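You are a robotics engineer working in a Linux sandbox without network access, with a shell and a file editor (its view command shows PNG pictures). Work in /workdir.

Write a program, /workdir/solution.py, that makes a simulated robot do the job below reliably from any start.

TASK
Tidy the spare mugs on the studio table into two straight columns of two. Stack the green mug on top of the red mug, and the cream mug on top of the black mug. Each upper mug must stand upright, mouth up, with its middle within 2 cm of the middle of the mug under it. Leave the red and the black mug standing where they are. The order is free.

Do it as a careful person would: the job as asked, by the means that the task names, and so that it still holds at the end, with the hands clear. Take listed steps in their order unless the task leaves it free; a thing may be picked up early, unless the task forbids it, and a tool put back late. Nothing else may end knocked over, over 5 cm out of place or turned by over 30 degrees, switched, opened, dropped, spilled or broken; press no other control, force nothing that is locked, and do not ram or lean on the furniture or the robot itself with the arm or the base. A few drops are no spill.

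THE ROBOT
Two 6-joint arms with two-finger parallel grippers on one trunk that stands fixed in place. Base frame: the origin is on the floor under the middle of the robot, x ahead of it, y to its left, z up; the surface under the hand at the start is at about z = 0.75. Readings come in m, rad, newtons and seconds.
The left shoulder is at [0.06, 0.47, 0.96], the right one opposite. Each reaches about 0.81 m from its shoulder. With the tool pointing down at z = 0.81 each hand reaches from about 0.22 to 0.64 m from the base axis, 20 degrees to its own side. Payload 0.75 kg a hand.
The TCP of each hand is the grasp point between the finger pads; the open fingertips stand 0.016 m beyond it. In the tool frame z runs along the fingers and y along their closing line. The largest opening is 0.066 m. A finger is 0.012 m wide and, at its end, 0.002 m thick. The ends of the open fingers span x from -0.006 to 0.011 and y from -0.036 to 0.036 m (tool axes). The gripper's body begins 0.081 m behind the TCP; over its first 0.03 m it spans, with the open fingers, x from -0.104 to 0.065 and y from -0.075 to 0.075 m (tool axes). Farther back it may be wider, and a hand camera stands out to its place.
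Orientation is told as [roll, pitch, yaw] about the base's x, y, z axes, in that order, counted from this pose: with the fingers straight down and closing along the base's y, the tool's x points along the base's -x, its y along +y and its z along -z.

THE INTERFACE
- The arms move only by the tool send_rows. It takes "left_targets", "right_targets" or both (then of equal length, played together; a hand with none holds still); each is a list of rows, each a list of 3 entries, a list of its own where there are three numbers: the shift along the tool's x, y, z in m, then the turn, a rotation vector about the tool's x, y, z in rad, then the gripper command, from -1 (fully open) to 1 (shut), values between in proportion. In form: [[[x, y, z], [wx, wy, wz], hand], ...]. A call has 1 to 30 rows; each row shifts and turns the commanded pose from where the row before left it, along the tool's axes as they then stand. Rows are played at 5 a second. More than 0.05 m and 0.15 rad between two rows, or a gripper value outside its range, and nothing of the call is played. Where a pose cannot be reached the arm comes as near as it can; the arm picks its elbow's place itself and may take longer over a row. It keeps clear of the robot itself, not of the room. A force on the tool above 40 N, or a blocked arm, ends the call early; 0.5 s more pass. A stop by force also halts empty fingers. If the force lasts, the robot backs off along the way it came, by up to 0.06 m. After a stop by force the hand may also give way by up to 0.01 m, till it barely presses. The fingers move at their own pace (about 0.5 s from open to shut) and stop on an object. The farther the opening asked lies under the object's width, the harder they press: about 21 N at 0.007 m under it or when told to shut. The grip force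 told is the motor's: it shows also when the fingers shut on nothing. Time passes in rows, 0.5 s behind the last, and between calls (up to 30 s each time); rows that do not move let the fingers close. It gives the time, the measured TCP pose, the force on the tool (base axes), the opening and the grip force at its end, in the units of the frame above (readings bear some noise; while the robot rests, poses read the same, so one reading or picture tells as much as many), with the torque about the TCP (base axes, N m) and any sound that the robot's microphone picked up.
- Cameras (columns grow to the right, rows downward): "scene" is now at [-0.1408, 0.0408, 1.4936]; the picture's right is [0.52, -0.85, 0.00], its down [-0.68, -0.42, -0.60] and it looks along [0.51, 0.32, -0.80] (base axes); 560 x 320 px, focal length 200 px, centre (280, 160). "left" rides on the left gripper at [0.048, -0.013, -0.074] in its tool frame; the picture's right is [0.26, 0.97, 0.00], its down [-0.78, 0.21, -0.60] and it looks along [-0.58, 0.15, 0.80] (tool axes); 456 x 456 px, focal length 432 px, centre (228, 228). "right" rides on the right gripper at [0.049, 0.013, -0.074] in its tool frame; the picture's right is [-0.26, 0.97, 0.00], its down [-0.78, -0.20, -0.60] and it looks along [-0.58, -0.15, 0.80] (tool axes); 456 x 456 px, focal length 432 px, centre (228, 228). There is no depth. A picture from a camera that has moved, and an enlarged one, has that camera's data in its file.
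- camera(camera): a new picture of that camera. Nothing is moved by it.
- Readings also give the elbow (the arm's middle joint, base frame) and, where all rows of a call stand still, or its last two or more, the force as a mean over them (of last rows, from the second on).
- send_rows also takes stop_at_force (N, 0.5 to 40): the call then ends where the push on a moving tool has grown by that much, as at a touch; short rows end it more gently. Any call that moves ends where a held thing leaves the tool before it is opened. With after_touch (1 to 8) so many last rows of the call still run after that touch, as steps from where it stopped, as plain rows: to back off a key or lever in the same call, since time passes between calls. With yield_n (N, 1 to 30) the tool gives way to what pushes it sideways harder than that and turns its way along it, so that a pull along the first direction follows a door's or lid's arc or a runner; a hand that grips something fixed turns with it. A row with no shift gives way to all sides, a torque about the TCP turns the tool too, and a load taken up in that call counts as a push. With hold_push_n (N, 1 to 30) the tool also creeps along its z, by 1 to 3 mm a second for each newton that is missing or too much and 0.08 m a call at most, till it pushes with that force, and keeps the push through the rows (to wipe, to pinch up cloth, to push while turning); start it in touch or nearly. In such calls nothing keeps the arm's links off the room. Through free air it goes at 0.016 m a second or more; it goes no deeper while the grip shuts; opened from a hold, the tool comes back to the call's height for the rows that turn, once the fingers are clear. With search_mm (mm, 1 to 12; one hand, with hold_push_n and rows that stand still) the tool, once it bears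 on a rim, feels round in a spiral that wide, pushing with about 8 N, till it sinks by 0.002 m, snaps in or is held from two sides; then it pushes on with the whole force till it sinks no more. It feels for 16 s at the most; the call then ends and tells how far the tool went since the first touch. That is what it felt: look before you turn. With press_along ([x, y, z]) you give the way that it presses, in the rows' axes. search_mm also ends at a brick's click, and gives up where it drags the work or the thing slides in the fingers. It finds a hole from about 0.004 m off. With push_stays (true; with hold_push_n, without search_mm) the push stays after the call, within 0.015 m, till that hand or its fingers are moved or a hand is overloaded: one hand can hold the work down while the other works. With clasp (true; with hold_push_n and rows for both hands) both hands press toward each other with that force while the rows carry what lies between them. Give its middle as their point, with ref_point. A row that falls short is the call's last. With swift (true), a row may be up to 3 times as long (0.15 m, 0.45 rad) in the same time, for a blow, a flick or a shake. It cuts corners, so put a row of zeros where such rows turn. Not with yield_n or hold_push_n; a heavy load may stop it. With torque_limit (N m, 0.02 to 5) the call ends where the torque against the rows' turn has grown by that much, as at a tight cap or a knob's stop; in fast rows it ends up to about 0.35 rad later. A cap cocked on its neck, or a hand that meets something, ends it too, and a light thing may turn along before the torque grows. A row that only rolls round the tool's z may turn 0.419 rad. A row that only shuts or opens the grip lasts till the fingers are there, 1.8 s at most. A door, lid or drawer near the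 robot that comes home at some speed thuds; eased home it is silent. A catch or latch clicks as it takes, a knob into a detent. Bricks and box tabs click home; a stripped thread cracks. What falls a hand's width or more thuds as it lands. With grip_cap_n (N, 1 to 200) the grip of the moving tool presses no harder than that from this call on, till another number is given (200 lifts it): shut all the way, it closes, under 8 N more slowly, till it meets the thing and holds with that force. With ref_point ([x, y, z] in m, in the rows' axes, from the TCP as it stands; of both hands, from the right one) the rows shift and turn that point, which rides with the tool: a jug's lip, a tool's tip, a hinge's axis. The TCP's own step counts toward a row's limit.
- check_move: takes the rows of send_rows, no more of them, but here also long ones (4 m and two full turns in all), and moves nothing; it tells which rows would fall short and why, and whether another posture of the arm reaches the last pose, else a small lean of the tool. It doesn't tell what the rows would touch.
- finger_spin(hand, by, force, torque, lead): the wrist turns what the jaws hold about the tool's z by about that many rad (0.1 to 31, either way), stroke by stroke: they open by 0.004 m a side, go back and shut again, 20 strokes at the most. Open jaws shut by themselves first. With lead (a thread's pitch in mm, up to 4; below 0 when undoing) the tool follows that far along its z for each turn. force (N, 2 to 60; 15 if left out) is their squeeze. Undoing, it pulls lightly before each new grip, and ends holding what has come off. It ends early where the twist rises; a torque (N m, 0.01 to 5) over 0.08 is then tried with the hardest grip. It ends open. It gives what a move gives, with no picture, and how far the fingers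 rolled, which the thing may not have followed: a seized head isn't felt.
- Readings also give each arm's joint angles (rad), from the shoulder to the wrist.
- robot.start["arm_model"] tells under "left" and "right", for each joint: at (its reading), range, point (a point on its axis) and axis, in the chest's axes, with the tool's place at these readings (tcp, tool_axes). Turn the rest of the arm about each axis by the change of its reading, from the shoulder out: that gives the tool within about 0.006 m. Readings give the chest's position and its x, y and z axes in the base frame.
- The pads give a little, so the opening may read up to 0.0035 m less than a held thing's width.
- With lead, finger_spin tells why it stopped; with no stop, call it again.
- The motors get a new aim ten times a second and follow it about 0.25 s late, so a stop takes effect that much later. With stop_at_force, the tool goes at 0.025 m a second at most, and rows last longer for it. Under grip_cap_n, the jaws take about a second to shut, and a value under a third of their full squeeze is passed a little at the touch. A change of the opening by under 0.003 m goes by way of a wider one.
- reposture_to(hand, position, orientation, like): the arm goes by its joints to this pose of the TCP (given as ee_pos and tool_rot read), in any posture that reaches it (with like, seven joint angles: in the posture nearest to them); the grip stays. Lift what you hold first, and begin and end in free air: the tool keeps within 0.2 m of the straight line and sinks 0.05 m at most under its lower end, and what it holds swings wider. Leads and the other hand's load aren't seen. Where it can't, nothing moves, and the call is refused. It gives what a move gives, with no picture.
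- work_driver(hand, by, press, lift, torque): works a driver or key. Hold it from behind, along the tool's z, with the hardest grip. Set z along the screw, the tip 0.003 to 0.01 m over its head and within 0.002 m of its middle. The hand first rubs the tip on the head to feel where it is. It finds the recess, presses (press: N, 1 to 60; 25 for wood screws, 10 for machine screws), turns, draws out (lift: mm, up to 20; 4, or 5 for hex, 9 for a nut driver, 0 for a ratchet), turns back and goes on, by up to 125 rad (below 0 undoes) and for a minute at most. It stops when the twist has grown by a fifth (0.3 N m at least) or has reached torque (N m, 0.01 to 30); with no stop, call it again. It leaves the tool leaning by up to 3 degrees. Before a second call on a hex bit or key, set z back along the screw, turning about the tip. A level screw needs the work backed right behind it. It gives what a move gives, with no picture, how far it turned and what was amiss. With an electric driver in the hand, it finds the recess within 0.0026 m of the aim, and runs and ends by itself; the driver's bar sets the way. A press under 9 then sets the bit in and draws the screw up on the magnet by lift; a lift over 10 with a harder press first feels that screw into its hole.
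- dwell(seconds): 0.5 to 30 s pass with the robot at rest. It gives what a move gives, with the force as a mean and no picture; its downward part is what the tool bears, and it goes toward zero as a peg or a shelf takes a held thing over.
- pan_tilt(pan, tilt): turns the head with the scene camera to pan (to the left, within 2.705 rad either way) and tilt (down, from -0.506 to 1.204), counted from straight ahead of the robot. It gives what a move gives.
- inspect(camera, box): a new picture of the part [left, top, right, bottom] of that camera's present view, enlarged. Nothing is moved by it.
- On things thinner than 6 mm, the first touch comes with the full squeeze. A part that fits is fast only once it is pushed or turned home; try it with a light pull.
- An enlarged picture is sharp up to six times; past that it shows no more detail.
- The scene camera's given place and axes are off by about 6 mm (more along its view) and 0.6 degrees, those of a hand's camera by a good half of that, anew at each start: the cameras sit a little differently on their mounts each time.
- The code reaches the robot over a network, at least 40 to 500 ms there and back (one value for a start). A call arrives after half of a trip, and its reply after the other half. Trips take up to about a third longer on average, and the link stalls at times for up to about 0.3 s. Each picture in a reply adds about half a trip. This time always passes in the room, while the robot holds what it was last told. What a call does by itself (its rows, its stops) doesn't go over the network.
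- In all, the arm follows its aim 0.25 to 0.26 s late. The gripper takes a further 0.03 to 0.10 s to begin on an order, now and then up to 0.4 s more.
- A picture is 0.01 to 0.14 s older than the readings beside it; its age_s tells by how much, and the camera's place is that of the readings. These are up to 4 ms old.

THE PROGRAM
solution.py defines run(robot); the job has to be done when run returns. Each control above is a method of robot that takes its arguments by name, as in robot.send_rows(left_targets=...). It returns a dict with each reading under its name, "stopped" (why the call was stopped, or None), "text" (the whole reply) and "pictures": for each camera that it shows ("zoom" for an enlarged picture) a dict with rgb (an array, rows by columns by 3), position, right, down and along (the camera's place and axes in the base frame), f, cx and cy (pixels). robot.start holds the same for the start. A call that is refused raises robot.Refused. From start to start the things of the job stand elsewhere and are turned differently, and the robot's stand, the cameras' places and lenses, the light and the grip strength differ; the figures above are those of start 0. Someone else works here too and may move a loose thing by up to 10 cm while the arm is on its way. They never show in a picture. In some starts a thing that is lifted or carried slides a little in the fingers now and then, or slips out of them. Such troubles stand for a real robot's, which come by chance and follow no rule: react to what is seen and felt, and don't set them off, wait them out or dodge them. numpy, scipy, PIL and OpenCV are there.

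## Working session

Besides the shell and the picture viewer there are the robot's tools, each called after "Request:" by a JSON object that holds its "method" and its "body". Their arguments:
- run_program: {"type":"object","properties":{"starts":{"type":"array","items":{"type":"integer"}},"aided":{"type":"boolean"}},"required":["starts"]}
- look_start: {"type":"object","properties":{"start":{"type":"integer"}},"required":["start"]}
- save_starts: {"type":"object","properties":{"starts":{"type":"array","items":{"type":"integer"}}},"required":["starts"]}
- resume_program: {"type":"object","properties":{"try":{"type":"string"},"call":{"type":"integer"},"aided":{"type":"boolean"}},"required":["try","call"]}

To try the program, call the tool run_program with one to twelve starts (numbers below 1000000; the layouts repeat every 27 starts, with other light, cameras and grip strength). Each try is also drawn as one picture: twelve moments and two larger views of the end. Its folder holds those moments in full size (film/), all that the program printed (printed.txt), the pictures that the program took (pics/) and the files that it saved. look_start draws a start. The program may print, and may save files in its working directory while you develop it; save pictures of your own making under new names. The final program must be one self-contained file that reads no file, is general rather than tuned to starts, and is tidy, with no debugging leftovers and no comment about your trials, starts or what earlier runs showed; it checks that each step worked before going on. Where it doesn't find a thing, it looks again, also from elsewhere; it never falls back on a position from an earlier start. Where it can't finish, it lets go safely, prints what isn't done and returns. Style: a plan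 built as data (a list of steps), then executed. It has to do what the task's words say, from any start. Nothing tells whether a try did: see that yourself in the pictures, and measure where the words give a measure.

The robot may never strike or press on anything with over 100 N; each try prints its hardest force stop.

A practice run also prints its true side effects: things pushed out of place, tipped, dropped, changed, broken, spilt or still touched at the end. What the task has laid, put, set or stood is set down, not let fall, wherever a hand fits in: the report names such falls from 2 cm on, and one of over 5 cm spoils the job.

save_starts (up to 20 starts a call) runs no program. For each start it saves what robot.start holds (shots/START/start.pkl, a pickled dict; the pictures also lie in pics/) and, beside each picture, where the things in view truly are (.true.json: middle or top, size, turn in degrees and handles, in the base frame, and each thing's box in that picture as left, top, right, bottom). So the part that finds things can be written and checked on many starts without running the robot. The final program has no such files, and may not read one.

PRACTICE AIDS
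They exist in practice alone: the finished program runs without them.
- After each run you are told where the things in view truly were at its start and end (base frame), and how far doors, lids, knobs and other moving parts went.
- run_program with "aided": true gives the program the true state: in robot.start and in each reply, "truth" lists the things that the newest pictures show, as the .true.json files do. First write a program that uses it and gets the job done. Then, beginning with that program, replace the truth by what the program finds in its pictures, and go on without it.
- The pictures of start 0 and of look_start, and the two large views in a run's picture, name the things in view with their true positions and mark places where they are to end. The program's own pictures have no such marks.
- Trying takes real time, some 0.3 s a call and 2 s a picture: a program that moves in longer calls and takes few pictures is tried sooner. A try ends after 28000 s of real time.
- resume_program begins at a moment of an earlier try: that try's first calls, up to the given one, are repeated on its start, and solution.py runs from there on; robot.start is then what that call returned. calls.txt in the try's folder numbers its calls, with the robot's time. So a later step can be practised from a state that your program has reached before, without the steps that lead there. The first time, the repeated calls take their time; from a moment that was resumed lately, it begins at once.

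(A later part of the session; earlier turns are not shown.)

Request:
{"method": "run_program", "body": {"starts": [1005,1010,1011,1014,1016,1017,1018,1019,1020,1022], "aided": false}}

```text
start 1005: the program ran to its end; ended at 132 s after 99 calls; force stops 0; side effects: none; picture: runs/016_start1005/film.png
truly, at the start (base frame, m): mug middle [0.298, 0.37, 0.797], turned -90.0 degrees; mug middle [0.364, 0.08, 0.797], turned -111.0 degrees; mug middle [0.338, -0.263, 0.797], turned -90.0 degrees; mug middle [0.365, -0.091, 0.797], turned 55.0 degrees; host boom swivel middle [0.464, -0.187, 0.847], turned to -0.0 degrees (shut 0.0, open 40.0); guest boom swivel middle [0.454, 0.171, 0.847], turned to -0.0 degrees (shut 0.0, open 40.0); binder clip middle [0.46, -0.29, 0.758], turned -70.0 degrees; index card middle [0.48, 0.0, 0.75], its own corners [[0.439, 0.061, 0.75], [0.445, -0.065, 0.75], [0.521, -0.062, 0.75], [0.515, 0.065, 0.75]], 100% lying open; pen middle [0.53, -0.36, 0.755], turned -86.0 degrees; host boom arm middle [0.716, -0.205, 0.939], turned to -0.0 degrees (shut 0.0, open 45.0); sticky notes middle [0.48, 0.285, 0.755], turned -84.0 degrees; memory card middle [0.446, -0.452, 0.751], turned -98.0 degrees; guest boom arm middle [0.71, 0.216, 0.948], turned to -0.0 degrees (shut 0.0, open 45.0); highlighter middle [0.452, 0.419, 0.758], turned 8.0 degrees
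truly, at the end (base frame, m): mug middle [0.363, 0.08, 0.889], turned -112.0 degrees; mug middle [0.364, 0.08, 0.797], turned -111.0 degrees; mug middle [0.361, -0.089, 0.889], turned 72.0 degrees; mug middle [0.365, -0.091, 0.797], turned 55.0 degrees; dial middle [0.33, 0.63, 0.798], turned to 0.0 degrees (shut 0.0, open 355.0); highlighter cap middle [0.446, 0.466, 0.759], turned 8.0 degrees; memory card middle [0.446, -0.452, 0.751], turned -98.0 degrees; highlighter middle [0.452, 0.419, 0.758], turned 8.0 degrees; memory card middle [0.441, -0.497, 0.751], turned -78.0 degrees; guest fader middle [0.29, -0.635, 0.788], slid to 0.06 (shut 0.0, open 0.06); guest gain knob middle [0.363, -0.635, 0.789], turned to 135.0 degrees (shut 0.0, open 270.0); guest mute button middle [0.322, -0.635, 0.783], slid to -0.0 (shut 0.0, open 0.002); sponge middle [0.46, 0.55, 0.766]; kitchen timer middle [0.33, 0.63, 0.767], turned -80.0 degrees; binder clip middle [0.46, -0.29, 0.758], turned -70.0 degrees; recording console cord middle [0.454, -0.584, 0.758]
truly, parts that move: host boom swivel turns from 0 (shut) to 40 (open) degrees: -0 at the start, -0 to -0 on the way, -0 at the end; guest boom swivel turns from 0 (shut) to 40 (open) degrees: -0 at the start, -0 to -0 on the way, -0 at the end; host boom arm turns from 0 (shut) to 45 (open) degrees: -0 at the start, -0 to -0 on the way, -0 at the end; guest boom arm turns from 0 (shut) to 45 (open) degrees: -0 at the start, -0 to -0 on the way, -0 at the end; dial turns from 0 (shut) to 355 (open) degrees: 0 at the start, 0 to 0 on the way, 0 at the end; guest gain knob turns from 0 (shut) to 270 (open) degrees: 135 at the start, 135 to 135 on the way, 135 at the end; guest fader slides from 0 (shut) to 60 (open) mm: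 60 at the start, 60 to 60 on the way, 60 at the end; host fader slides from 0 (shut) to 60 (open) mm: 60 at the start, 60 to 60 on the way, 60 at the end
green on red: done
cream on black: done

start 1010: the program ran to its end; ended at 158 s after 130 calls; force stops 0; side effects: none; picture: runs/016_start1010/film.png
truly, at the start (base frame, m): mug middle [0.425, 0.283, 0.797], turned -90.0 degrees; mug middle [0.274, 0.097, 0.797], turned -147.0 degrees; mug middle [0.284, -0.27, 0.797], turned -90.0 degrees; mug middle [0.28, -0.074, 0.797], turned 28.0 degrees; host boom swivel middle [0.514, -0.187, 0.847], turned to -0.0 degrees (shut 0.0, open 40.0); guest boom swivel middle [0.504, 0.171, 0.847], turned to -0.0 degrees (shut 0.0, open 40.0); binder clip middle [0.51, -0.29, 0.758], turned -70.0 degrees; index card middle [0.53, 0.0, 0.75], its own corners [[0.489, 0.061, 0.75], [0.495, -0.066, 0.75], [0.571, -0.062, 0.75], [0.565, 0.065, 0.75]], 100% lying open; pen middle [0.58, -0.36, 0.755], turned -86.0 degrees; host boom arm middle [0.766, -0.205, 0.939], turned to -0.0 degrees (shut 0.0, open 45.0)
truly, at the end (base frame, m): mug middle [0.273, 0.098, 0.889], turned -152.0 degrees; mug middle [0.274, 0.097, 0.797], turned -147.0 degrees; mug middle [0.28, -0.073, 0.889], turned 30.0 degrees; mug middle [0.28, -0.074, 0.797], turned 29.0 degrees; dial middle [0.38, 0.63, 0.798], turned to 0.0 degrees (shut 0.0, open 355.0); guest fader middle [0.34, -0.635, 0.788], slid to 0.06 (shut 0.0, open 0.06); guest mute button middle [0.372, -0.635, 0.783], slid to -0.0 (shut 0.0, open 0.002); guest gain knob middle [0.413, -0.635, 0.789], turned to 135.0 degrees (shut 0.0, open 270.0); highlighter cap middle [0.496, 0.466, 0.759],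 turned 8.0 degrees; memory card middle [0.496, -0.452, 0.751], turned -98.0 degrees; memory card middle [0.491, -0.497, 0.751], turned -78.0 degrees; kitchen timer middle [0.38, 0.63, 0.767], turned -80.0 degrees; highlighter middle [0.502, 0.419, 0.758], turned 8.0 degrees; host fader middle [0.34, -0.685, 0.788], slid to 0.06 (shut 0.0, open 0.06); sponge middle [0.51, 0.55, 0.766]; host mute button middle [0.372, -0.685, 0.783], slid to -0.0 (shut 0.0, open 0.002)
truly, parts that move: host boom swivel turns from 0 (shut) to 40 (open) degrees: -0 at the start, -0 to -0 on the way, -0 at the end; guest boom swivel turns from 0 (shut) to 40 (open) degrees: -0 at the start, -0 to -0 on the way, -0 at the end; host boom arm turns from 0 (shut) to 45 (open) degrees: -0 at the start, -0 to -0 on the way, -0 at the end; dial turns from 0 (shut) to 355 (open) degrees: 0 at the start, 0 to 0 on the way, 0 at the end; guest fader slides from 0 (shut) to 60 (open) mm: 60 at the start, 60 to 60 on the way, 60 at the end; guest mute button slides from 0 (shut) to 2 (open) mm: -0 at the start, -0 to -0 on the way, -0 at the end; guest gain knob turns from 0 (shut) to 270 (open) degrees: 135 at the start, 135 to 135 on the way, 135 at the end; host fader slides from 0 (shut) to 60 (open) mm: 60 at the start, 60 to 60 on the way, 60 at the end
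green on red: done
cream on black: done

start 1011: the program ran to its end; ended at 183 s after 112 calls; force stops 0; side effects: none; picture: runs/016_start1011/film.png
truly, at the start (base frame, m): mug middle [0.358, 0.278, 0.797], turned -90.0 degrees; mug middle [0.289, 0.127, 0.797], turned 88.0 degrees; mug middle [0.255, -0.325, 0.797], turned -90.0 degrees; mug middle [0.327, -0.067, 0.797], turned 114.0 degrees; guest boom swivel middle [0.454, 0.221, 0.847], turned to -0.0 degrees (shut 0.0, open 40.0); host boom swivel middle [0.464, -0.137, 0.847], turned to -0.0 degrees (shut 0.0, open 40.0); binder clip middle [0.46, -0.24, 0.758], turned -70.0 degrees; sticky notes middle [0.48, 0.335, 0.755], turned -84.0 degrees; index card middle [0.48, 0.05, 0.75], its own corners [[0.439, 0.111, 0.75], [0.445, -0.015, 0.75], [0.521, -0.011, 0.75], [0.515, 0.115, 0.75]], 100% lying open; guest boom arm middle [0.71, 0.266, 0.948], turned to -0.0 degrees (shut 0.0, open 45.0); pen middle [0.53, -0.31, 0.755], turned -86.0 degrees; highlighter middle [0.452, 0.469, 0.758], turned 8.0 degrees; marker pen middle [0.51, 0.46, 0.758], turned -5.0 degrees; memory card middle [0.446, -0.402, 0.751], turned -98.0 degrees; host boom arm middle [0.716, -0.155, 0.939], turned to -0.0 degrees (shut 0.0, open 45.0); highlighter cap middle [0.446, 0.516, 0.759], turned 8.0 degrees
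truly, at the end (base frame, m): mug middle [0.29, 0.127, 0.889], turned 84.0 degrees; mug middle [0.289, 0.127, 0.797], turned 88.0 degrees; mug middle [0.327, -0.066, 0.889], turned 114.0 degrees; mug middle [0.327, -0.067, 0.797], turned 114.0 degrees; guest fader middle [0.29, -0.585, 0.788], slid to 0.06 (shut 0.0, open 0.06); guest gain knob middle [0.363, -0.585, 0.789], turned to 135.0 degrees (shut 0.0, open 270.0); guest mute button middle [0.322, -0.585, 0.783], slid to -0.0 (shut 0.0, open 0.002); highlighter middle [0.452, 0.469, 0.758], turned 8.0 degrees; memory card middle [0.441, -0.447, 0.751], turned -78.0 degrees; guest boom swivel middle [0.454, 0.221, 0.847], turned to -0.0 degrees (shut 0.0, open 40.0); memory card middle [0.446, -0.402, 0.751], turned -98.0 degrees; highlighter cap middle [0.446, 0.516, 0.759], turned 8.0 degrees; host fader middle [0.29, -0.635, 0.788], slid to 0.06 (shut 0.0, open 0.06); host gain knob middle [0.363, -0.635, 0.789], turned to 135.0 degrees (shut 0.0, open 270.0); host mute button middle [0.322, -0.635, 0.783], slid to -0.0 (shut 0.0, open 0.002); recording console cord middle [0.454, -0.534, 0.758]
truly, parts that move: guest boom swivel turns from 0 (shut) to 40 (open) degrees: -0 at the start, -0 to -0 on the way, -0 at the end; host boom swivel turns from 0 (shut) to 40 (open) degrees: -0 at the start, -0 to -0 on the way, -0 at the end; guest boom arm turns from 0 (shut) to 45 (open) degrees: -0 at the start, -0 to -0 on the way, -0 at the end; host boom arm turns from 0 (shut) to 45 (open) degrees: -0 at the start, -0 to -0 on the way, -0 at the end; dial turns from 0 (shut) to 355 (open) degrees: 0 at the start, 0 to 0 on the way, 0 at the end; guest gain knob turns from 0 (shut) to 270 (open) degrees: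 135 at the start, 135 to 135 on the way, 135 at the end; guest fader slides from 0 (shut) to 60 (open) mm: 60 at the start, 60 to 60 on the way, 60 at the end; guest mute button slides from 0 (shut) to 2 (open) mm: -0 at the start, -0 to -0 on the way, -0 at the end
Setback: the cream mug is no longer at the fingers.
green on red: done
cream on black: done

start 1014: the program ran to its end; ended at 230 s after 124 calls; force stops 0; side effects: none; picture: runs/016_start1014/film.png
truly, at the start (base frame, m): mug middle [0.304, 0.232, 0.797], turned -90.0 degrees; mug middle [0.272, 0.067, 0.797], turned 127.0 degrees; mug middle [0.306, -0.292, 0.797], turned -90.0 degrees; mug middle [0.305, -0.163, 0.797], turned 6.0 degrees; host boom swivel middle [0.464, -0.187, 0.847], turned to -0.0 degrees (shut 0.0, open 40.0); guest boom swivel middle [0.454, 0.171, 0.847], turned to -0.0 degrees (shut 0.0, open 40.0); binder clip middle [0.46, -0.29, 0.758], turned -70.0 degrees; index card middle [0.48, 0.0, 0.75], its own corners [[0.439, 0.061, 0.75], [0.445, -0.065, 0.75], [0.521, -0.062, 0.75], [0.515, 0.065, 0.75]], 100% lying open; sticky notes middle [0.48, 0.285, 0.755], turned -84.0 degrees; host boom arm middle [0.716, -0.205, 0.939], turned to -0.0 degrees (shut 0.0, open 45.0); pen middle [0.53, -0.36, 0.755], turned -86.0 degrees; memory card middle [0.446, -0.452, 0.751], turned -98.0 degrees; guest boom arm middle [0.71, 0.216, 0.948], turned to -0.0 degrees (shut 0.0, open 45.0); memory card middle [0.441, -0.497, 0.751], turned -78.0 degrees; highlighter middle [0.452, 0.419, 0.758], turned 8.0 degrees; marker pen middle [0.51, 0.41, 0.758], turned -5.0 degrees
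truly, at the end (base frame, m): mug middle [0.276, 0.069, 0.889], turned 116.0 degrees; mug middle [0.273, 0.067, 0.797], turned 127.0 degrees; mug middle [0.305, -0.162, 0.889], turned 8.0 degrees; mug middle [0.305, -0.163, 0.797], turned 6.0 degrees; dial middle [0.33, 0.63, 0.798], turned to 0.0 degrees (shut 0.0, open 355.0); highlighter cap middle [0.446, 0.466, 0.759], turned 8.0 degrees; highlighter middle [0.452, 0.419, 0.758], turned 8.0 degrees; memory card middle [0.446, -0.452, 0.751], turned -98.0 degrees; guest fader middle [0.29, -0.635, 0.788], slid to 0.06 (shut 0.0, open 0.06); guest gain knob middle [0.363, -0.635, 0.789], turned to 135.0 degrees (shut 0.0, open 270.0); memory card middle [0.441, -0.497, 0.751], turned -78.0 degrees; guest mute button middle [0.322, -0.635, 0.783], slid to -0.0 (shut 0.0, open 0.002); sponge middle [0.46, 0.55, 0.766]; kitchen timer middle [0.33, 0.63, 0.767], turned -80.0 degrees; marker pen middle [0.51, 0.41, 0.758], turned -5.0 degrees; marker pen cap middle [0.515, 0.457, 0.759], turned -5.0 degrees
truly, parts that move: host boom swivel turns from 0 (shut) to 40 (open) degrees: -0 at the start, -0 to -0 on the way, -0 at the end; guest boom swivel turns from 0 (shut) to 40 (open) degrees: -0 at the start, -0 to -0 on the way, -0 at the end; host boom arm turns from 0 (shut) to 45 (open) degrees: -0 at the start, -0 to -0 on the way, -0 at the end; guest boom arm turns from 0 (shut) to 45 (open) degrees: -0 at the start, -0 to -0 on the way, -0 at the end; dial turns from 0 (shut) to 355 (open) degrees: 0 at the start, 0 to 0 on the way, 0 at the end; guest gain knob turns from 0 (shut) to 270 (open) degrees: 135 at the start, 135 to 135 on the way, 135 at the end; guest fader slides from 0 (shut) to 60 (open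) mm: 60 at the start, 60 to 60 on the way, 60 at the end; guest mute button slides from 0 (shut) to 2 (open) mm: -0 at the start, -0 to -0 on the way, -0 at the end
Setback: the green mug is no longer at the fingers.
green on red: done
cream on black: done

start 1016: the program ran to its end; ended at 277 s after 240 calls; force stops 0; side effects: none; picture: runs/016_start1016/film.png
truly, at the start (base frame, m): mug middle [0.363, 0.353, 0.797], turned -90.0 degrees; mug middle [0.328, 0.071, 0.797], turned 30.0 degrees; mug middle [0.321, -0.226, 0.797], turned -90.0 degrees; mug middle [0.361, -0.093, 0.797], turned -161.0 degrees; guest boom swivel middle [0.454, 0.171, 0.847], turned to -0.0 degrees (shut 0.0, open 40.0); host boom swivel middle [0.464, -0.187, 0.847], turned to -0.0 degrees (shut 0.0, open 40.0); sticky notes middle [0.48, 0.285, 0.755], turned -84.0 degrees; highlighter middle [0.452, 0.419, 0.758], turned 8.0 degrees; guest boom arm middle [0.71, 0.216, 0.948], turned to -0.0 degrees (shut 0.0, open 45.0); index card middle [0.48, 0.0, 0.75], its own corners [[0.439, 0.061, 0.75], [0.445, -0.065, 0.75], [0.521, -0.062, 0.75], [0.515, 0.065, 0.75]], 100% lying open; marker pen middle [0.51, 0.41, 0.758], turned -5.0 degrees; binder clip middle [0.46, -0.29, 0.758], turned -70.0 degrees; host boom arm middle [0.716, -0.205, 0.939], turned to -0.0 degrees (shut 0.0, open 45.0); pen middle [0.53, -0.36, 0.755], turned -86.0 degrees; sponge middle [0.46, 0.55, 0.766]
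truly, at the end (base frame, m): mug middle [0.33, 0.066, 0.889], turned 13.0 degrees; mug middle [0.328, 0.071, 0.797], turned 30.0 degrees; mug middle [0.362, -0.095, 0.888], turned -154.0 degrees; mug middle [0.361, -0.092, 0.797], turned -160.0 degrees; dial middle [0.33, 0.63, 0.798], turned to 0.0 degrees (shut 0.0, open 355.0); highlighter cap middle [0.446, 0.466, 0.759], turned 8.0 degrees; highlighter middle [0.452, 0.419, 0.758], turned 8.0 degrees; memory card middle [0.446, -0.452, 0.751], turned -98.0 degrees; memory card middle [0.441, -0.497, 0.751], turned -78.0 degrees; guest gain knob middle [0.363, -0.635, 0.789], turned to 135.0 degrees (shut 0.0, open 270.0); sponge middle [0.46, 0.55, 0.766]; kitchen timer middle [0.33, 0.63, 0.767], turned -80.0 degrees; marker pen middle [0.51, 0.41, 0.758], turned -5.0 degrees; binder clip middle [0.46, -0.29, 0.758], turned -70.0 degrees; recording console cord middle [0.454, -0.584, 0.758]; host boom swivel middle [0.464, -0.187, 0.847], turned to -0.0 degrees (shut 0.0, open 40.0)
truly, parts that move: guest boom swivel turns from 0 (shut) to 40 (open) degrees: -0 at the start, -0 to -0 on the way, -0 at the end; host boom swivel turns from 0 (shut) to 40 (open) degrees: -0 at the start, -0 to -0 on the way, -0 at the end; guest boom arm turns from 0 (shut) to 45 (open) degrees: -0 at the start, -0 to -0 on the way, -0 at the end; host boom arm turns from 0 (shut) to 45 (open) degrees: -0 at the start, -0 to -0 on the way, -0 at the end; dial turns from 0 (shut) to 355 (open) degrees: 0 at the start, 0 to 0 on the way, 0 at the end; guest fader slides from 0 (shut) to 60 (open) mm: 60 at the start, 60 to 60 on the way, 60 at the end; guest gain knob turns from 0 (shut) to 270 (open) degrees: 135 at the start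, 135 to 135 on the way, 135 at the end; guest mute button slides from 0 (shut) to 2 (open) mm: -0 at the start, -0 to -0 on the way, -0 at the end
green on red: done
cream on black: done

start 1017: the program ran to its end; ended at 261 s after 165 calls; force stops 0; side effects: none; picture: runs/016_start1017/film.png
truly, at the start (base frame, m): mug middle [0.367, 0.14, 0.797], turned -90.0 degrees; mug middle [0.251, 0.013, 0.797], turned -166.0 degrees; mug middle [0.245, -0.382, 0.797], turned -90.0 degrees; mug middle [0.351, -0.164, 0.797], turned -113.0 degrees; guest boom swivel middle [0.454, 0.121, 0.847], turned to -0.0 degrees (shut 0.0, open 40.0); index card middle [0.48, -0.05, 0.75], its own corners [[0.439, 0.011, 0.75], [0.445, -0.115, 0.75], [0.521, -0.111, 0.75], [0.515, 0.015, 0.75]], 100% lying open; host boom swivel middle [0.464, -0.237, 0.847], turned to -0.0 degrees (shut 0.0, open 40.0); sticky notes middle [0.48, 0.235, 0.755], turned -84.0 degrees; guest boom arm middle [0.71, 0.166, 0.948], turned to -0.0 degrees (shut 0.0, open 45.0); highlighter middle [0.452, 0.369, 0.758], turned 8.0 degrees; marker pen middle [0.51, 0.36, 0.758], turned -5.0 degrees; binder clip middle [0.46, -0.34, 0.758], turned -70.0 degrees
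truly, at the end (base frame, m): mug middle [0.25, 0.013, 0.889], turned -168.0 degrees; mug middle [0.251, 0.013, 0.797], turned -166.0 degrees; mug middle [0.245, -0.382, 0.797], turned -90.0 degrees; mug middle [0.351, -0.164, 0.797], turned -113.0 degrees; dial middle [0.33, 0.58, 0.798], turned to 0.0 degrees (shut 0.0, open 355.0); kitchen timer middle [0.33, 0.58, 0.767], turned -80.0 degrees; highlighter cap middle [0.446, 0.416, 0.759], turned 8.0 degrees; host boom swivel middle [0.464, -0.237, 0.847], turned to -0.0 degrees (shut 0.0, open 40.0); sponge middle [0.46, 0.5, 0.766]; highlighter middle [0.452, 0.369, 0.758], turned 8.0 degrees; memory card middle [0.446, -0.502, 0.751], turned -98.0 degrees; binder clip middle [0.46, -0.34, 0.758], turned -70.0 degrees; memory card middle [0.441, -0.547, 0.751], turned -78.0 degrees; marker pen cap middle [0.515, 0.407, 0.759], turned -5.0 degrees; marker pen middle [0.51, 0.36, 0.758], turned -5.0 degrees; guest fader middle [0.29, -0.685, 0.788], slid to 0.06 (shut 0.0, open 0.06)
truly, parts that move: guest boom swivel turns from 0 (shut) to 40 (open) degrees: -0 at the start, -0 to -0 on the way, -0 at the end; host boom swivel turns from 0 (shut) to 40 (open) degrees: -0 at the start, -0 to -0 on the way, -0 at the end; guest boom arm turns from 0 (shut) to 45 (open) degrees: -0 at the start, -0 to -0 on the way, -0 at the end; dial turns from 0 (shut) to 355 (open) degrees: 0 at the start, 0 to 0 on the way, 0 at the end; guest fader slides from 0 (shut) to 60 (open) mm: 60 at the start, 60 to 60 on the way, 60 at the end; guest gain knob turns from 0 (shut) to 270 (open) degrees: 135 at the start, 135 to 135 on the way, 135 at the end
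Setback: the green mug is no longer at the fingers.
Setback: the cream mug is no longer at the fingers.
Setback: the cream mug is no longer at the fingers.
Setback: the cream mug is no longer at the fingers.
Setback: the cream mug is no longer at the fingers.
Setback: the cream mug is no longer at the fingers.
Setback: the cream mug is no longer at the fingers.
green on red: done
cream on black: NOT done

start 1018: the program ran to its end; ended at 172 s after 110 calls; force stops 0; side effects: none; picture: runs/016_start1018/film.png
truly, at the start (base frame, m): mug middle [0.344, 0.405, 0.797], turned -90.0 degrees; mug middle [0.303, 0.176, 0.797], turned -98.0 degrees; mug middle [0.413, -0.192, 0.797], turned -90.0 degrees; mug middle [0.405, -0.029, 0.797], turned -43.0 degrees; host boom swivel middle [0.514, -0.137, 0.847], turned to -0.0 degrees (shut 0.0, open 40.0); index card middle [0.53, 0.05, 0.75], its own corners [[0.489, 0.111, 0.75], [0.495, -0.016, 0.75], [0.571, -0.012, 0.75], [0.565, 0.115, 0.75]], 100% lying open; guest boom swivel middle [0.504, 0.221, 0.847], turned to -0.0 degrees (shut 0.0, open 40.0); binder clip middle [0.51, -0.24, 0.758], turned -70.0 degrees; sticky notes middle [0.53, 0.335, 0.755], turned -84.0 degrees; highlighter middle [0.502, 0.469, 0.758], turned 8.0 degrees; host boom arm middle [0.766, -0.155, 0.939], turned to -0.0 degrees (shut 0.0, open 45.0)
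truly, at the end (base frame, m): mug middle [0.302, 0.176, 0.889], turned -100.0 degrees; mug middle [0.303, 0.176, 0.797], turned -98.0 degrees; mug middle [0.407, -0.027, 0.889], turned -32.0 degrees; mug middle [0.405, -0.029, 0.797], turned -43.0 degrees; guest fader middle [0.34, -0.585, 0.788], slid to 0.06 (shut 0.0, open 0.06); guest mute button middle [0.372, -0.585, 0.783], slid to -0.0 (shut 0.0, open 0.002); guest gain knob middle [0.413, -0.585, 0.789], turned to 135.0 degrees (shut 0.0, open 270.0); host fader middle [0.34, -0.635, 0.788], slid to 0.06 (shut 0.0, open 0.06); host mute button middle [0.372, -0.635, 0.783], slid to -0.0 (shut 0.0, open 0.002); host gain knob middle [0.413, -0.635, 0.789], turned to 135.0 degrees (shut 0.0, open 270.0); memory card middle [0.491, -0.447, 0.751], turned -78.0 degrees; highlighter middle [0.502, 0.469, 0.758], turned 8.0 degrees; guest boom swivel middle [0.504, 0.221, 0.847], turned to -0.0 degrees (shut 0.0, open 40.0); memory card middle [0.496, -0.402, 0.751], turned -98.0 degrees; highlighter cap middle [0.496, 0.516, 0.759], turned 8.0 degrees; recording console cord middle [0.504, -0.534, 0.758]
truly, parts that move: host boom swivel turns from 0 (shut) to 40 (open) degrees: -0 at the start, -0 to -0 on the way, -0 at the end; guest boom swivel turns from 0 (shut) to 40 (open) degrees: -0 at the start, -0 to -0 on the way, -0 at the end; host boom arm turns from 0 (shut) to 45 (open) degrees: -0 at the start, -0 to -0 on the way, -0 at the end; dial turns from 0 (shut) to 355 (open) degrees: 0 at the start, 0 to 0 on the way, 0 at the end; music fader slides from 0 (shut) to 60 (open) mm: 0 at the start, 0 to 0 on the way, 0 at the end; jingle button slides from 0 (shut) to 2 (open) mm: -0 at the start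, -0 to -0 on the way, -0 at the end; guest fader slides from 0 (shut) to 60 (open) mm: 60 at the start, 60 to 60 on the way, 60 at the end; guest gain knob turns from 0 (shut) to 270 (open) degrees: 135 at the start, 135 to 135 on the way, 135 at the end
green on red: done
cream on black: done

start 1019: the program ran to its end; ended at 167 s after 122 calls; force stops 0; side effects: none; picture: runs/016_start1019/film.png
truly, at the start (base frame, m): mug middle [0.279, 0.272, 0.797], turned -90.0 degrees; mug middle [0.365, 0.067, 0.797], turned 149.0 degrees; mug middle [0.29, -0.282, 0.797], turned -90.0 degrees; mug middle [0.235, -0.12, 0.797], turned 96.0 degrees; host boom swivel middle [0.464, -0.187, 0.847], turned to -0.0 degrees (shut 0.0, open 40.0); binder clip middle [0.46, -0.29, 0.758], turned -70.0 degrees; guest boom swivel middle [0.454, 0.171, 0.847], turned to -0.0 degrees (shut 0.0, open 40.0); index card middle [0.48, 0.0, 0.75], its own corners [[0.439, 0.061, 0.75], [0.445, -0.065, 0.75], [0.521, -0.062, 0.75], [0.515, 0.065, 0.75]], 100% lying open; pen middle [0.53, -0.36, 0.755], turned -86.0 degrees; host boom arm middle [0.716, -0.205, 0.939], turned to -0.0 degrees (shut 0.0, open 45.0); memory card middle [0.446, -0.452, 0.751], turned -98.0 degrees; memory card middle [0.441, -0.497, 0.751], turned -78.0 degrees; sticky notes middle [0.48, 0.285, 0.755], turned -84.0 degrees
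truly, at the end (base frame, m): mug middle [0.365, 0.067, 0.889], turned 149.0 degrees; mug middle [0.365, 0.067, 0.797], turned 150.0 degrees; mug middle [0.235, -0.12, 0.889], turned 97.0 degrees; mug middle [0.235, -0.12, 0.797], turned 96.0 degrees; dial middle [0.33, 0.63, 0.798], turned to 0.0 degrees (shut 0.0, open 355.0); highlighter cap middle [0.446, 0.466, 0.759], turned 8.0 degrees; memory card middle [0.446, -0.452, 0.751], turned -98.0 degrees; highlighter middle [0.452, 0.419, 0.758], turned 8.0 degrees; guest fader middle [0.29, -0.635, 0.788], slid to 0.06 (shut 0.0, open 0.06); memory card middle [0.441, -0.497, 0.751], turned -78.0 degrees; guest gain knob middle [0.363, -0.635, 0.789], turned to 135.0 degrees (shut 0.0, open 270.0); guest mute button middle [0.322, -0.635, 0.783], slid to -0.0 (shut 0.0, open 0.002); sponge middle [0.46, 0.55, 0.766]; kitchen timer middle [0.33, 0.63, 0.767], turned -80.0 degrees; binder clip middle [0.46, -0.29, 0.758], turned -70.0 degrees; recording console cord middle [0.454, -0.584, 0.758]
truly, parts that move: host boom swivel turns from 0 (shut) to 40 (open) degrees: -0 at the start, -0 to -0 on the way, -0 at the end; guest boom swivel turns from 0 (shut) to 40 (open) degrees: -0 at the start, -0 to -0 on the way, -0 at the end; host boom arm turns from 0 (shut) to 45 (open) degrees: -0 at the start, -0 to -0 on the way, -0 at the end; dial turns from 0 (shut) to 355 (open) degrees: 0 at the start, 0 to 0 on the way, 0 at the end; guest gain knob turns from 0 (shut) to 270 (open) degrees: 135 at the start, 135 to 135 on the way, 135 at the end; guest fader slides from 0 (shut) to 60 (open) mm: 60 at the start, 60 to 60 on the way, 60 at the end; guest mute button slides from 0 (shut) to 2 (open) mm: -0 at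 the start, -0 to -0 on the way, -0 at the end; guest boom arm turns from 0 (shut) to 45 (open) degrees: -0 at the start, -0 to -0 on the way, -0 at the end
green on red: done
cream on black: done

start 1020: the program ran to its end; ended at 336 s after 222 calls; force stops 0; side effects: none; picture: runs/016_start1020/film.png
truly, at the start (base frame, m): mug middle [0.37, 0.259, 0.797], turned -90.0 degrees; mug middle [0.389, -0.029, 0.797], turned -83.0 degrees; mug middle [0.433, -0.394, 0.797], turned -90.0 degrees; mug middle [0.313, -0.155, 0.797], turned 171.0 degrees; guest boom swivel middle [0.504, 0.171, 0.847], turned to -0.0 degrees (shut 0.0, open 40.0); host boom swivel middle [0.514, -0.187, 0.847], turned to -0.0 degrees (shut 0.0, open 40.0); index card middle [0.53, 0.0, 0.75], its own corners [[0.489, 0.061, 0.75], [0.495, -0.066, 0.75], [0.571, -0.062, 0.75], [0.565, 0.065, 0.75]], 100% lying open; sticky notes middle [0.53, 0.285, 0.755], turned -84.0 degrees; binder clip middle [0.51, -0.29, 0.758], turned -70.0 degrees; highlighter middle [0.502, 0.419, 0.758], turned 8.0 degrees; guest boom arm middle [0.76, 0.216, 0.948], turned to -0.0 degrees (shut 0.0, open 45.0)
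truly, at the end (base frame, m): mug middle [0.384, -0.029, 0.889], turned -100.0 degrees; mug middle [0.389, -0.029, 0.797], turned -83.0 degrees; mug middle [0.313, -0.156, 0.889], turned 174.0 degrees; mug middle [0.314, -0.155, 0.797], turned 170.0 degrees; dial middle [0.38, 0.63, 0.798], turned to 0.0 degrees (shut 0.0, open 355.0); guest fader middle [0.34, -0.635, 0.788], slid to 0.06 (shut 0.0, open 0.06); guest mute button middle [0.372, -0.635, 0.783], slid to -0.0 (shut 0.0, open 0.002); guest gain knob middle [0.413, -0.635, 0.789], turned to 135.0 degrees (shut 0.0, open 270.0); highlighter cap middle [0.496, 0.466, 0.759], turned 8.0 degrees; highlighter middle [0.502, 0.419, 0.758], turned 8.0 degrees; memory card middle [0.496, -0.452, 0.751], turned -98.0 degrees; kitchen timer middle [0.38, 0.63, 0.767], turned -80.0 degrees; memory card middle [0.491, -0.497, 0.751], turned -78.0 degrees; host fader middle [0.34, -0.685, 0.788], slid to 0.06 (shut 0.0, open 0.06); sponge middle [0.51, 0.55, 0.766]; host gain knob middle [0.413, -0.685, 0.789], turned to 135.0 degrees (shut 0.0, open 270.0)
truly, parts that move: guest boom swivel turns from 0 (shut) to 40 (open) degrees: -0 at the start, -0 to -0 on the way, -0 at the end; host boom swivel turns from 0 (shut) to 40 (open) degrees: -0 at the start, -0 to -0 on the way, -0 at the end; guest boom arm turns from 0 (shut) to 45 (open) degrees: -0 at the start, -0 to -0 on the way, -0 at the end; dial turns from 0 (shut) to 355 (open) degrees: 0 at the start, 0 to 0 on the way, 0 at the end; guest fader slides from 0 (shut) to 60 (open) mm: 60 at the start, 60 to 60 on the way, 60 at the end; guest gain knob turns from 0 (shut) to 270 (open) degrees: 135 at the start, 135 to 135 on the way, 135 at the end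; host fader slides from 0 (shut) to 60 (open) mm: 60 at the start, 60 to 60 on the way, 60 at the end; host gain knob turns from 0 (shut) to 270 (open) degrees: 135 at the start, 135 to 135 on the way, 135 at the end
Setback: the green mug cannot be lined up.
green on red: done
cream on black: done

start 1022: the program ran to its end; ended at 158 s after 96 calls; force stops 0; side effects: none; picture: runs/016_start1022/film.png
truly, at the start (base frame, m): mug middle [0.337, 0.211, 0.797], turned -90.0 degrees; mug middle [0.267, -0.016, 0.797], turned 143.0 degrees; mug middle [0.302, -0.437, 0.797], turned -90.0 degrees; mug middle [0.399, -0.167, 0.797], turned 17.0 degrees; host boom swivel middle [0.514, -0.237, 0.847], turned to -0.0 degrees (shut 0.0, open 40.0); guest boom swivel middle [0.504, 0.121, 0.847], turned to -0.0 degrees (shut 0.0, open 40.0); binder clip middle [0.51, -0.34, 0.758], turned -70.0 degrees; index card middle [0.53, -0.05, 0.75], its own corners [[0.489, 0.011, 0.75], [0.495, -0.115, 0.75], [0.571, -0.111, 0.75], [0.565, 0.015, 0.75]], 100% lying open
truly, at the end (base frame, m): mug middle [0.266, -0.017, 0.889], turned 146.0 degrees; mug middle [0.267, -0.016, 0.797], turned 143.0 degrees; mug middle [0.399, -0.166, 0.889], turned 19.0 degrees; mug middle [0.399, -0.167, 0.797], turned 17.0 degrees; dial middle [0.38, 0.58, 0.798], turned to 0.0 degrees (shut 0.0, open 355.0); kitchen timer middle [0.38, 0.58, 0.767], turned -80.0 degrees; host boom swivel middle [0.514, -0.237, 0.847], turned to -0.0 degrees (shut 0.0, open 40.0); highlighter cap middle [0.496, 0.416, 0.759], turned 8.0 degrees; sponge middle [0.51, 0.5, 0.766]; binder clip middle [0.51, -0.34, 0.758], turned -70.0 degrees; memory card middle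 [0.496, -0.502, 0.751], turned -98.0 degrees; highlighter middle [0.502, 0.369, 0.758], turned 8.0 degrees; memory card middle [0.491, -0.547, 0.751], turned -78.0 degrees; guest fader middle [0.34, -0.685, 0.788], slid to 0.06 (shut 0.0, open 0.06); guest gain knob middle [0.413, -0.685, 0.789], turned to 135.0 degrees (shut 0.0, open 270.0); mug middle [0.31, 0.73, 0.797], turned 110.0 degrees
truly, parts that move: host boom swivel turns from 0 (shut) to 40 (open) degrees: -0 at the start, -0 to -0 on the way, -0 at the end; guest boom swivel turns from 0 (shut) to 40 (open) degrees: -0 at the start, -0 to -0 on the way, -0 at the end; dial turns from 0 (shut) to 355 (open) degrees: 0 at the start, 0 to 0 on the way, 0 at the end; guest gain knob turns from 0 (shut) to 270 (open) degrees: 135 at the start, 135 to 135 on the way, 135 at the end; guest fader slides from 0 (shut) to 60 (open) mm: 60 at the start, 60 to 60 on the way, 60 at the end; host fader slides from 0 (shut) to 60 (open) mm: 60 at the start, 60 to 60 on the way, 60 at the end; guest boom arm turns from 0 (shut) to 45 (open) degrees: -0 at the start, -0 to -0 on the way, -0 at the end; guest mute button slides from 0 (shut) to 2 (open) mm: -0 at the start, -0 to -0 on the way, -0 at the end
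green on red: done
cream on black: done
```

```bash
cd /workdir; ls; ls dev; ls runs | tail -15; cat runs/016_start1017/printed.txt; ls runs/016_start1017/pics | head -60
```

```text
dev
pics
runs
shots
solution.py
start0
view
__pycache__
brief.py
brief.sh
calib.py
calls.py
collect.py
data.py
devtrace.py
fits.py
geo.py
hang.py
lib.py
main.py
main_v2.py
main_v3.py
motion.py
plantest.py
postest.py
sheet.py
stand.pkl
stub.py
t1.py
t2.py
t3.py
t4.py
t5.py
t6.py
t7.py
t8.py
t9.py
vision.py
015_start3
015_start34
015_start41
015_start5
015_start9
016_start1005
016_start1010
016_start1011
016_start1014
016_start1016
016_start1017
016_start1018
016_start1019
016_start1020
016_start1022
Setback: the green mug is no longer at the fingers.
Setback: the cream mug is no longer at the fingers.
Setback: the cream mug is no longer at the fingers.
Setback: the cream mug is no longer at the fingers.
Setback: the cream mug is no longer at the fingers.
Setback: the cream mug is no longer at the fingers.
Setback: the cream mug is no longer at the fingers.
green on red: done
cream on black: NOT done
000_left.json
000_left.png
000_right.json
000_right.png
000_scene.json
000_scene.png
001_scene.json
001_scene.png
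006_scene.json
006_scene.png
007_zoom.json
007_zoom.png
008_zoom.json
008_zoom.png
009_zoom.json
009_zoom.png
010_zoom.json
010_zoom.png
011_zoom.json
011_zoom.png
012_zoom.json
012_zoom.png
013_zoom.json
013_zoom.png
014_zoom.json
014_zoom.png
020_left.json
020_left.png
022_left.json
022_left.png
031_zoom.json
031_zoom.png
032_zoom.json
032_zoom.png
033_zoom.json
033_zoom.png
034_zoom.json
034_zoom.png
035_zoom.json
035_zoom.png
036_zoom.json
036_zoom.png
037_zoom.json
037_zoom.png
042_right.json
042_right.png
045_right.json
045_right.png
052_zoom.json
052_zoom.png
053_zoom.json
053_zoom.png
054_zoom.json
054_zoom.png
055_zoom.json
055_zoom.png
060_left.json
060_left.png
063_left.json
063_left.png
```

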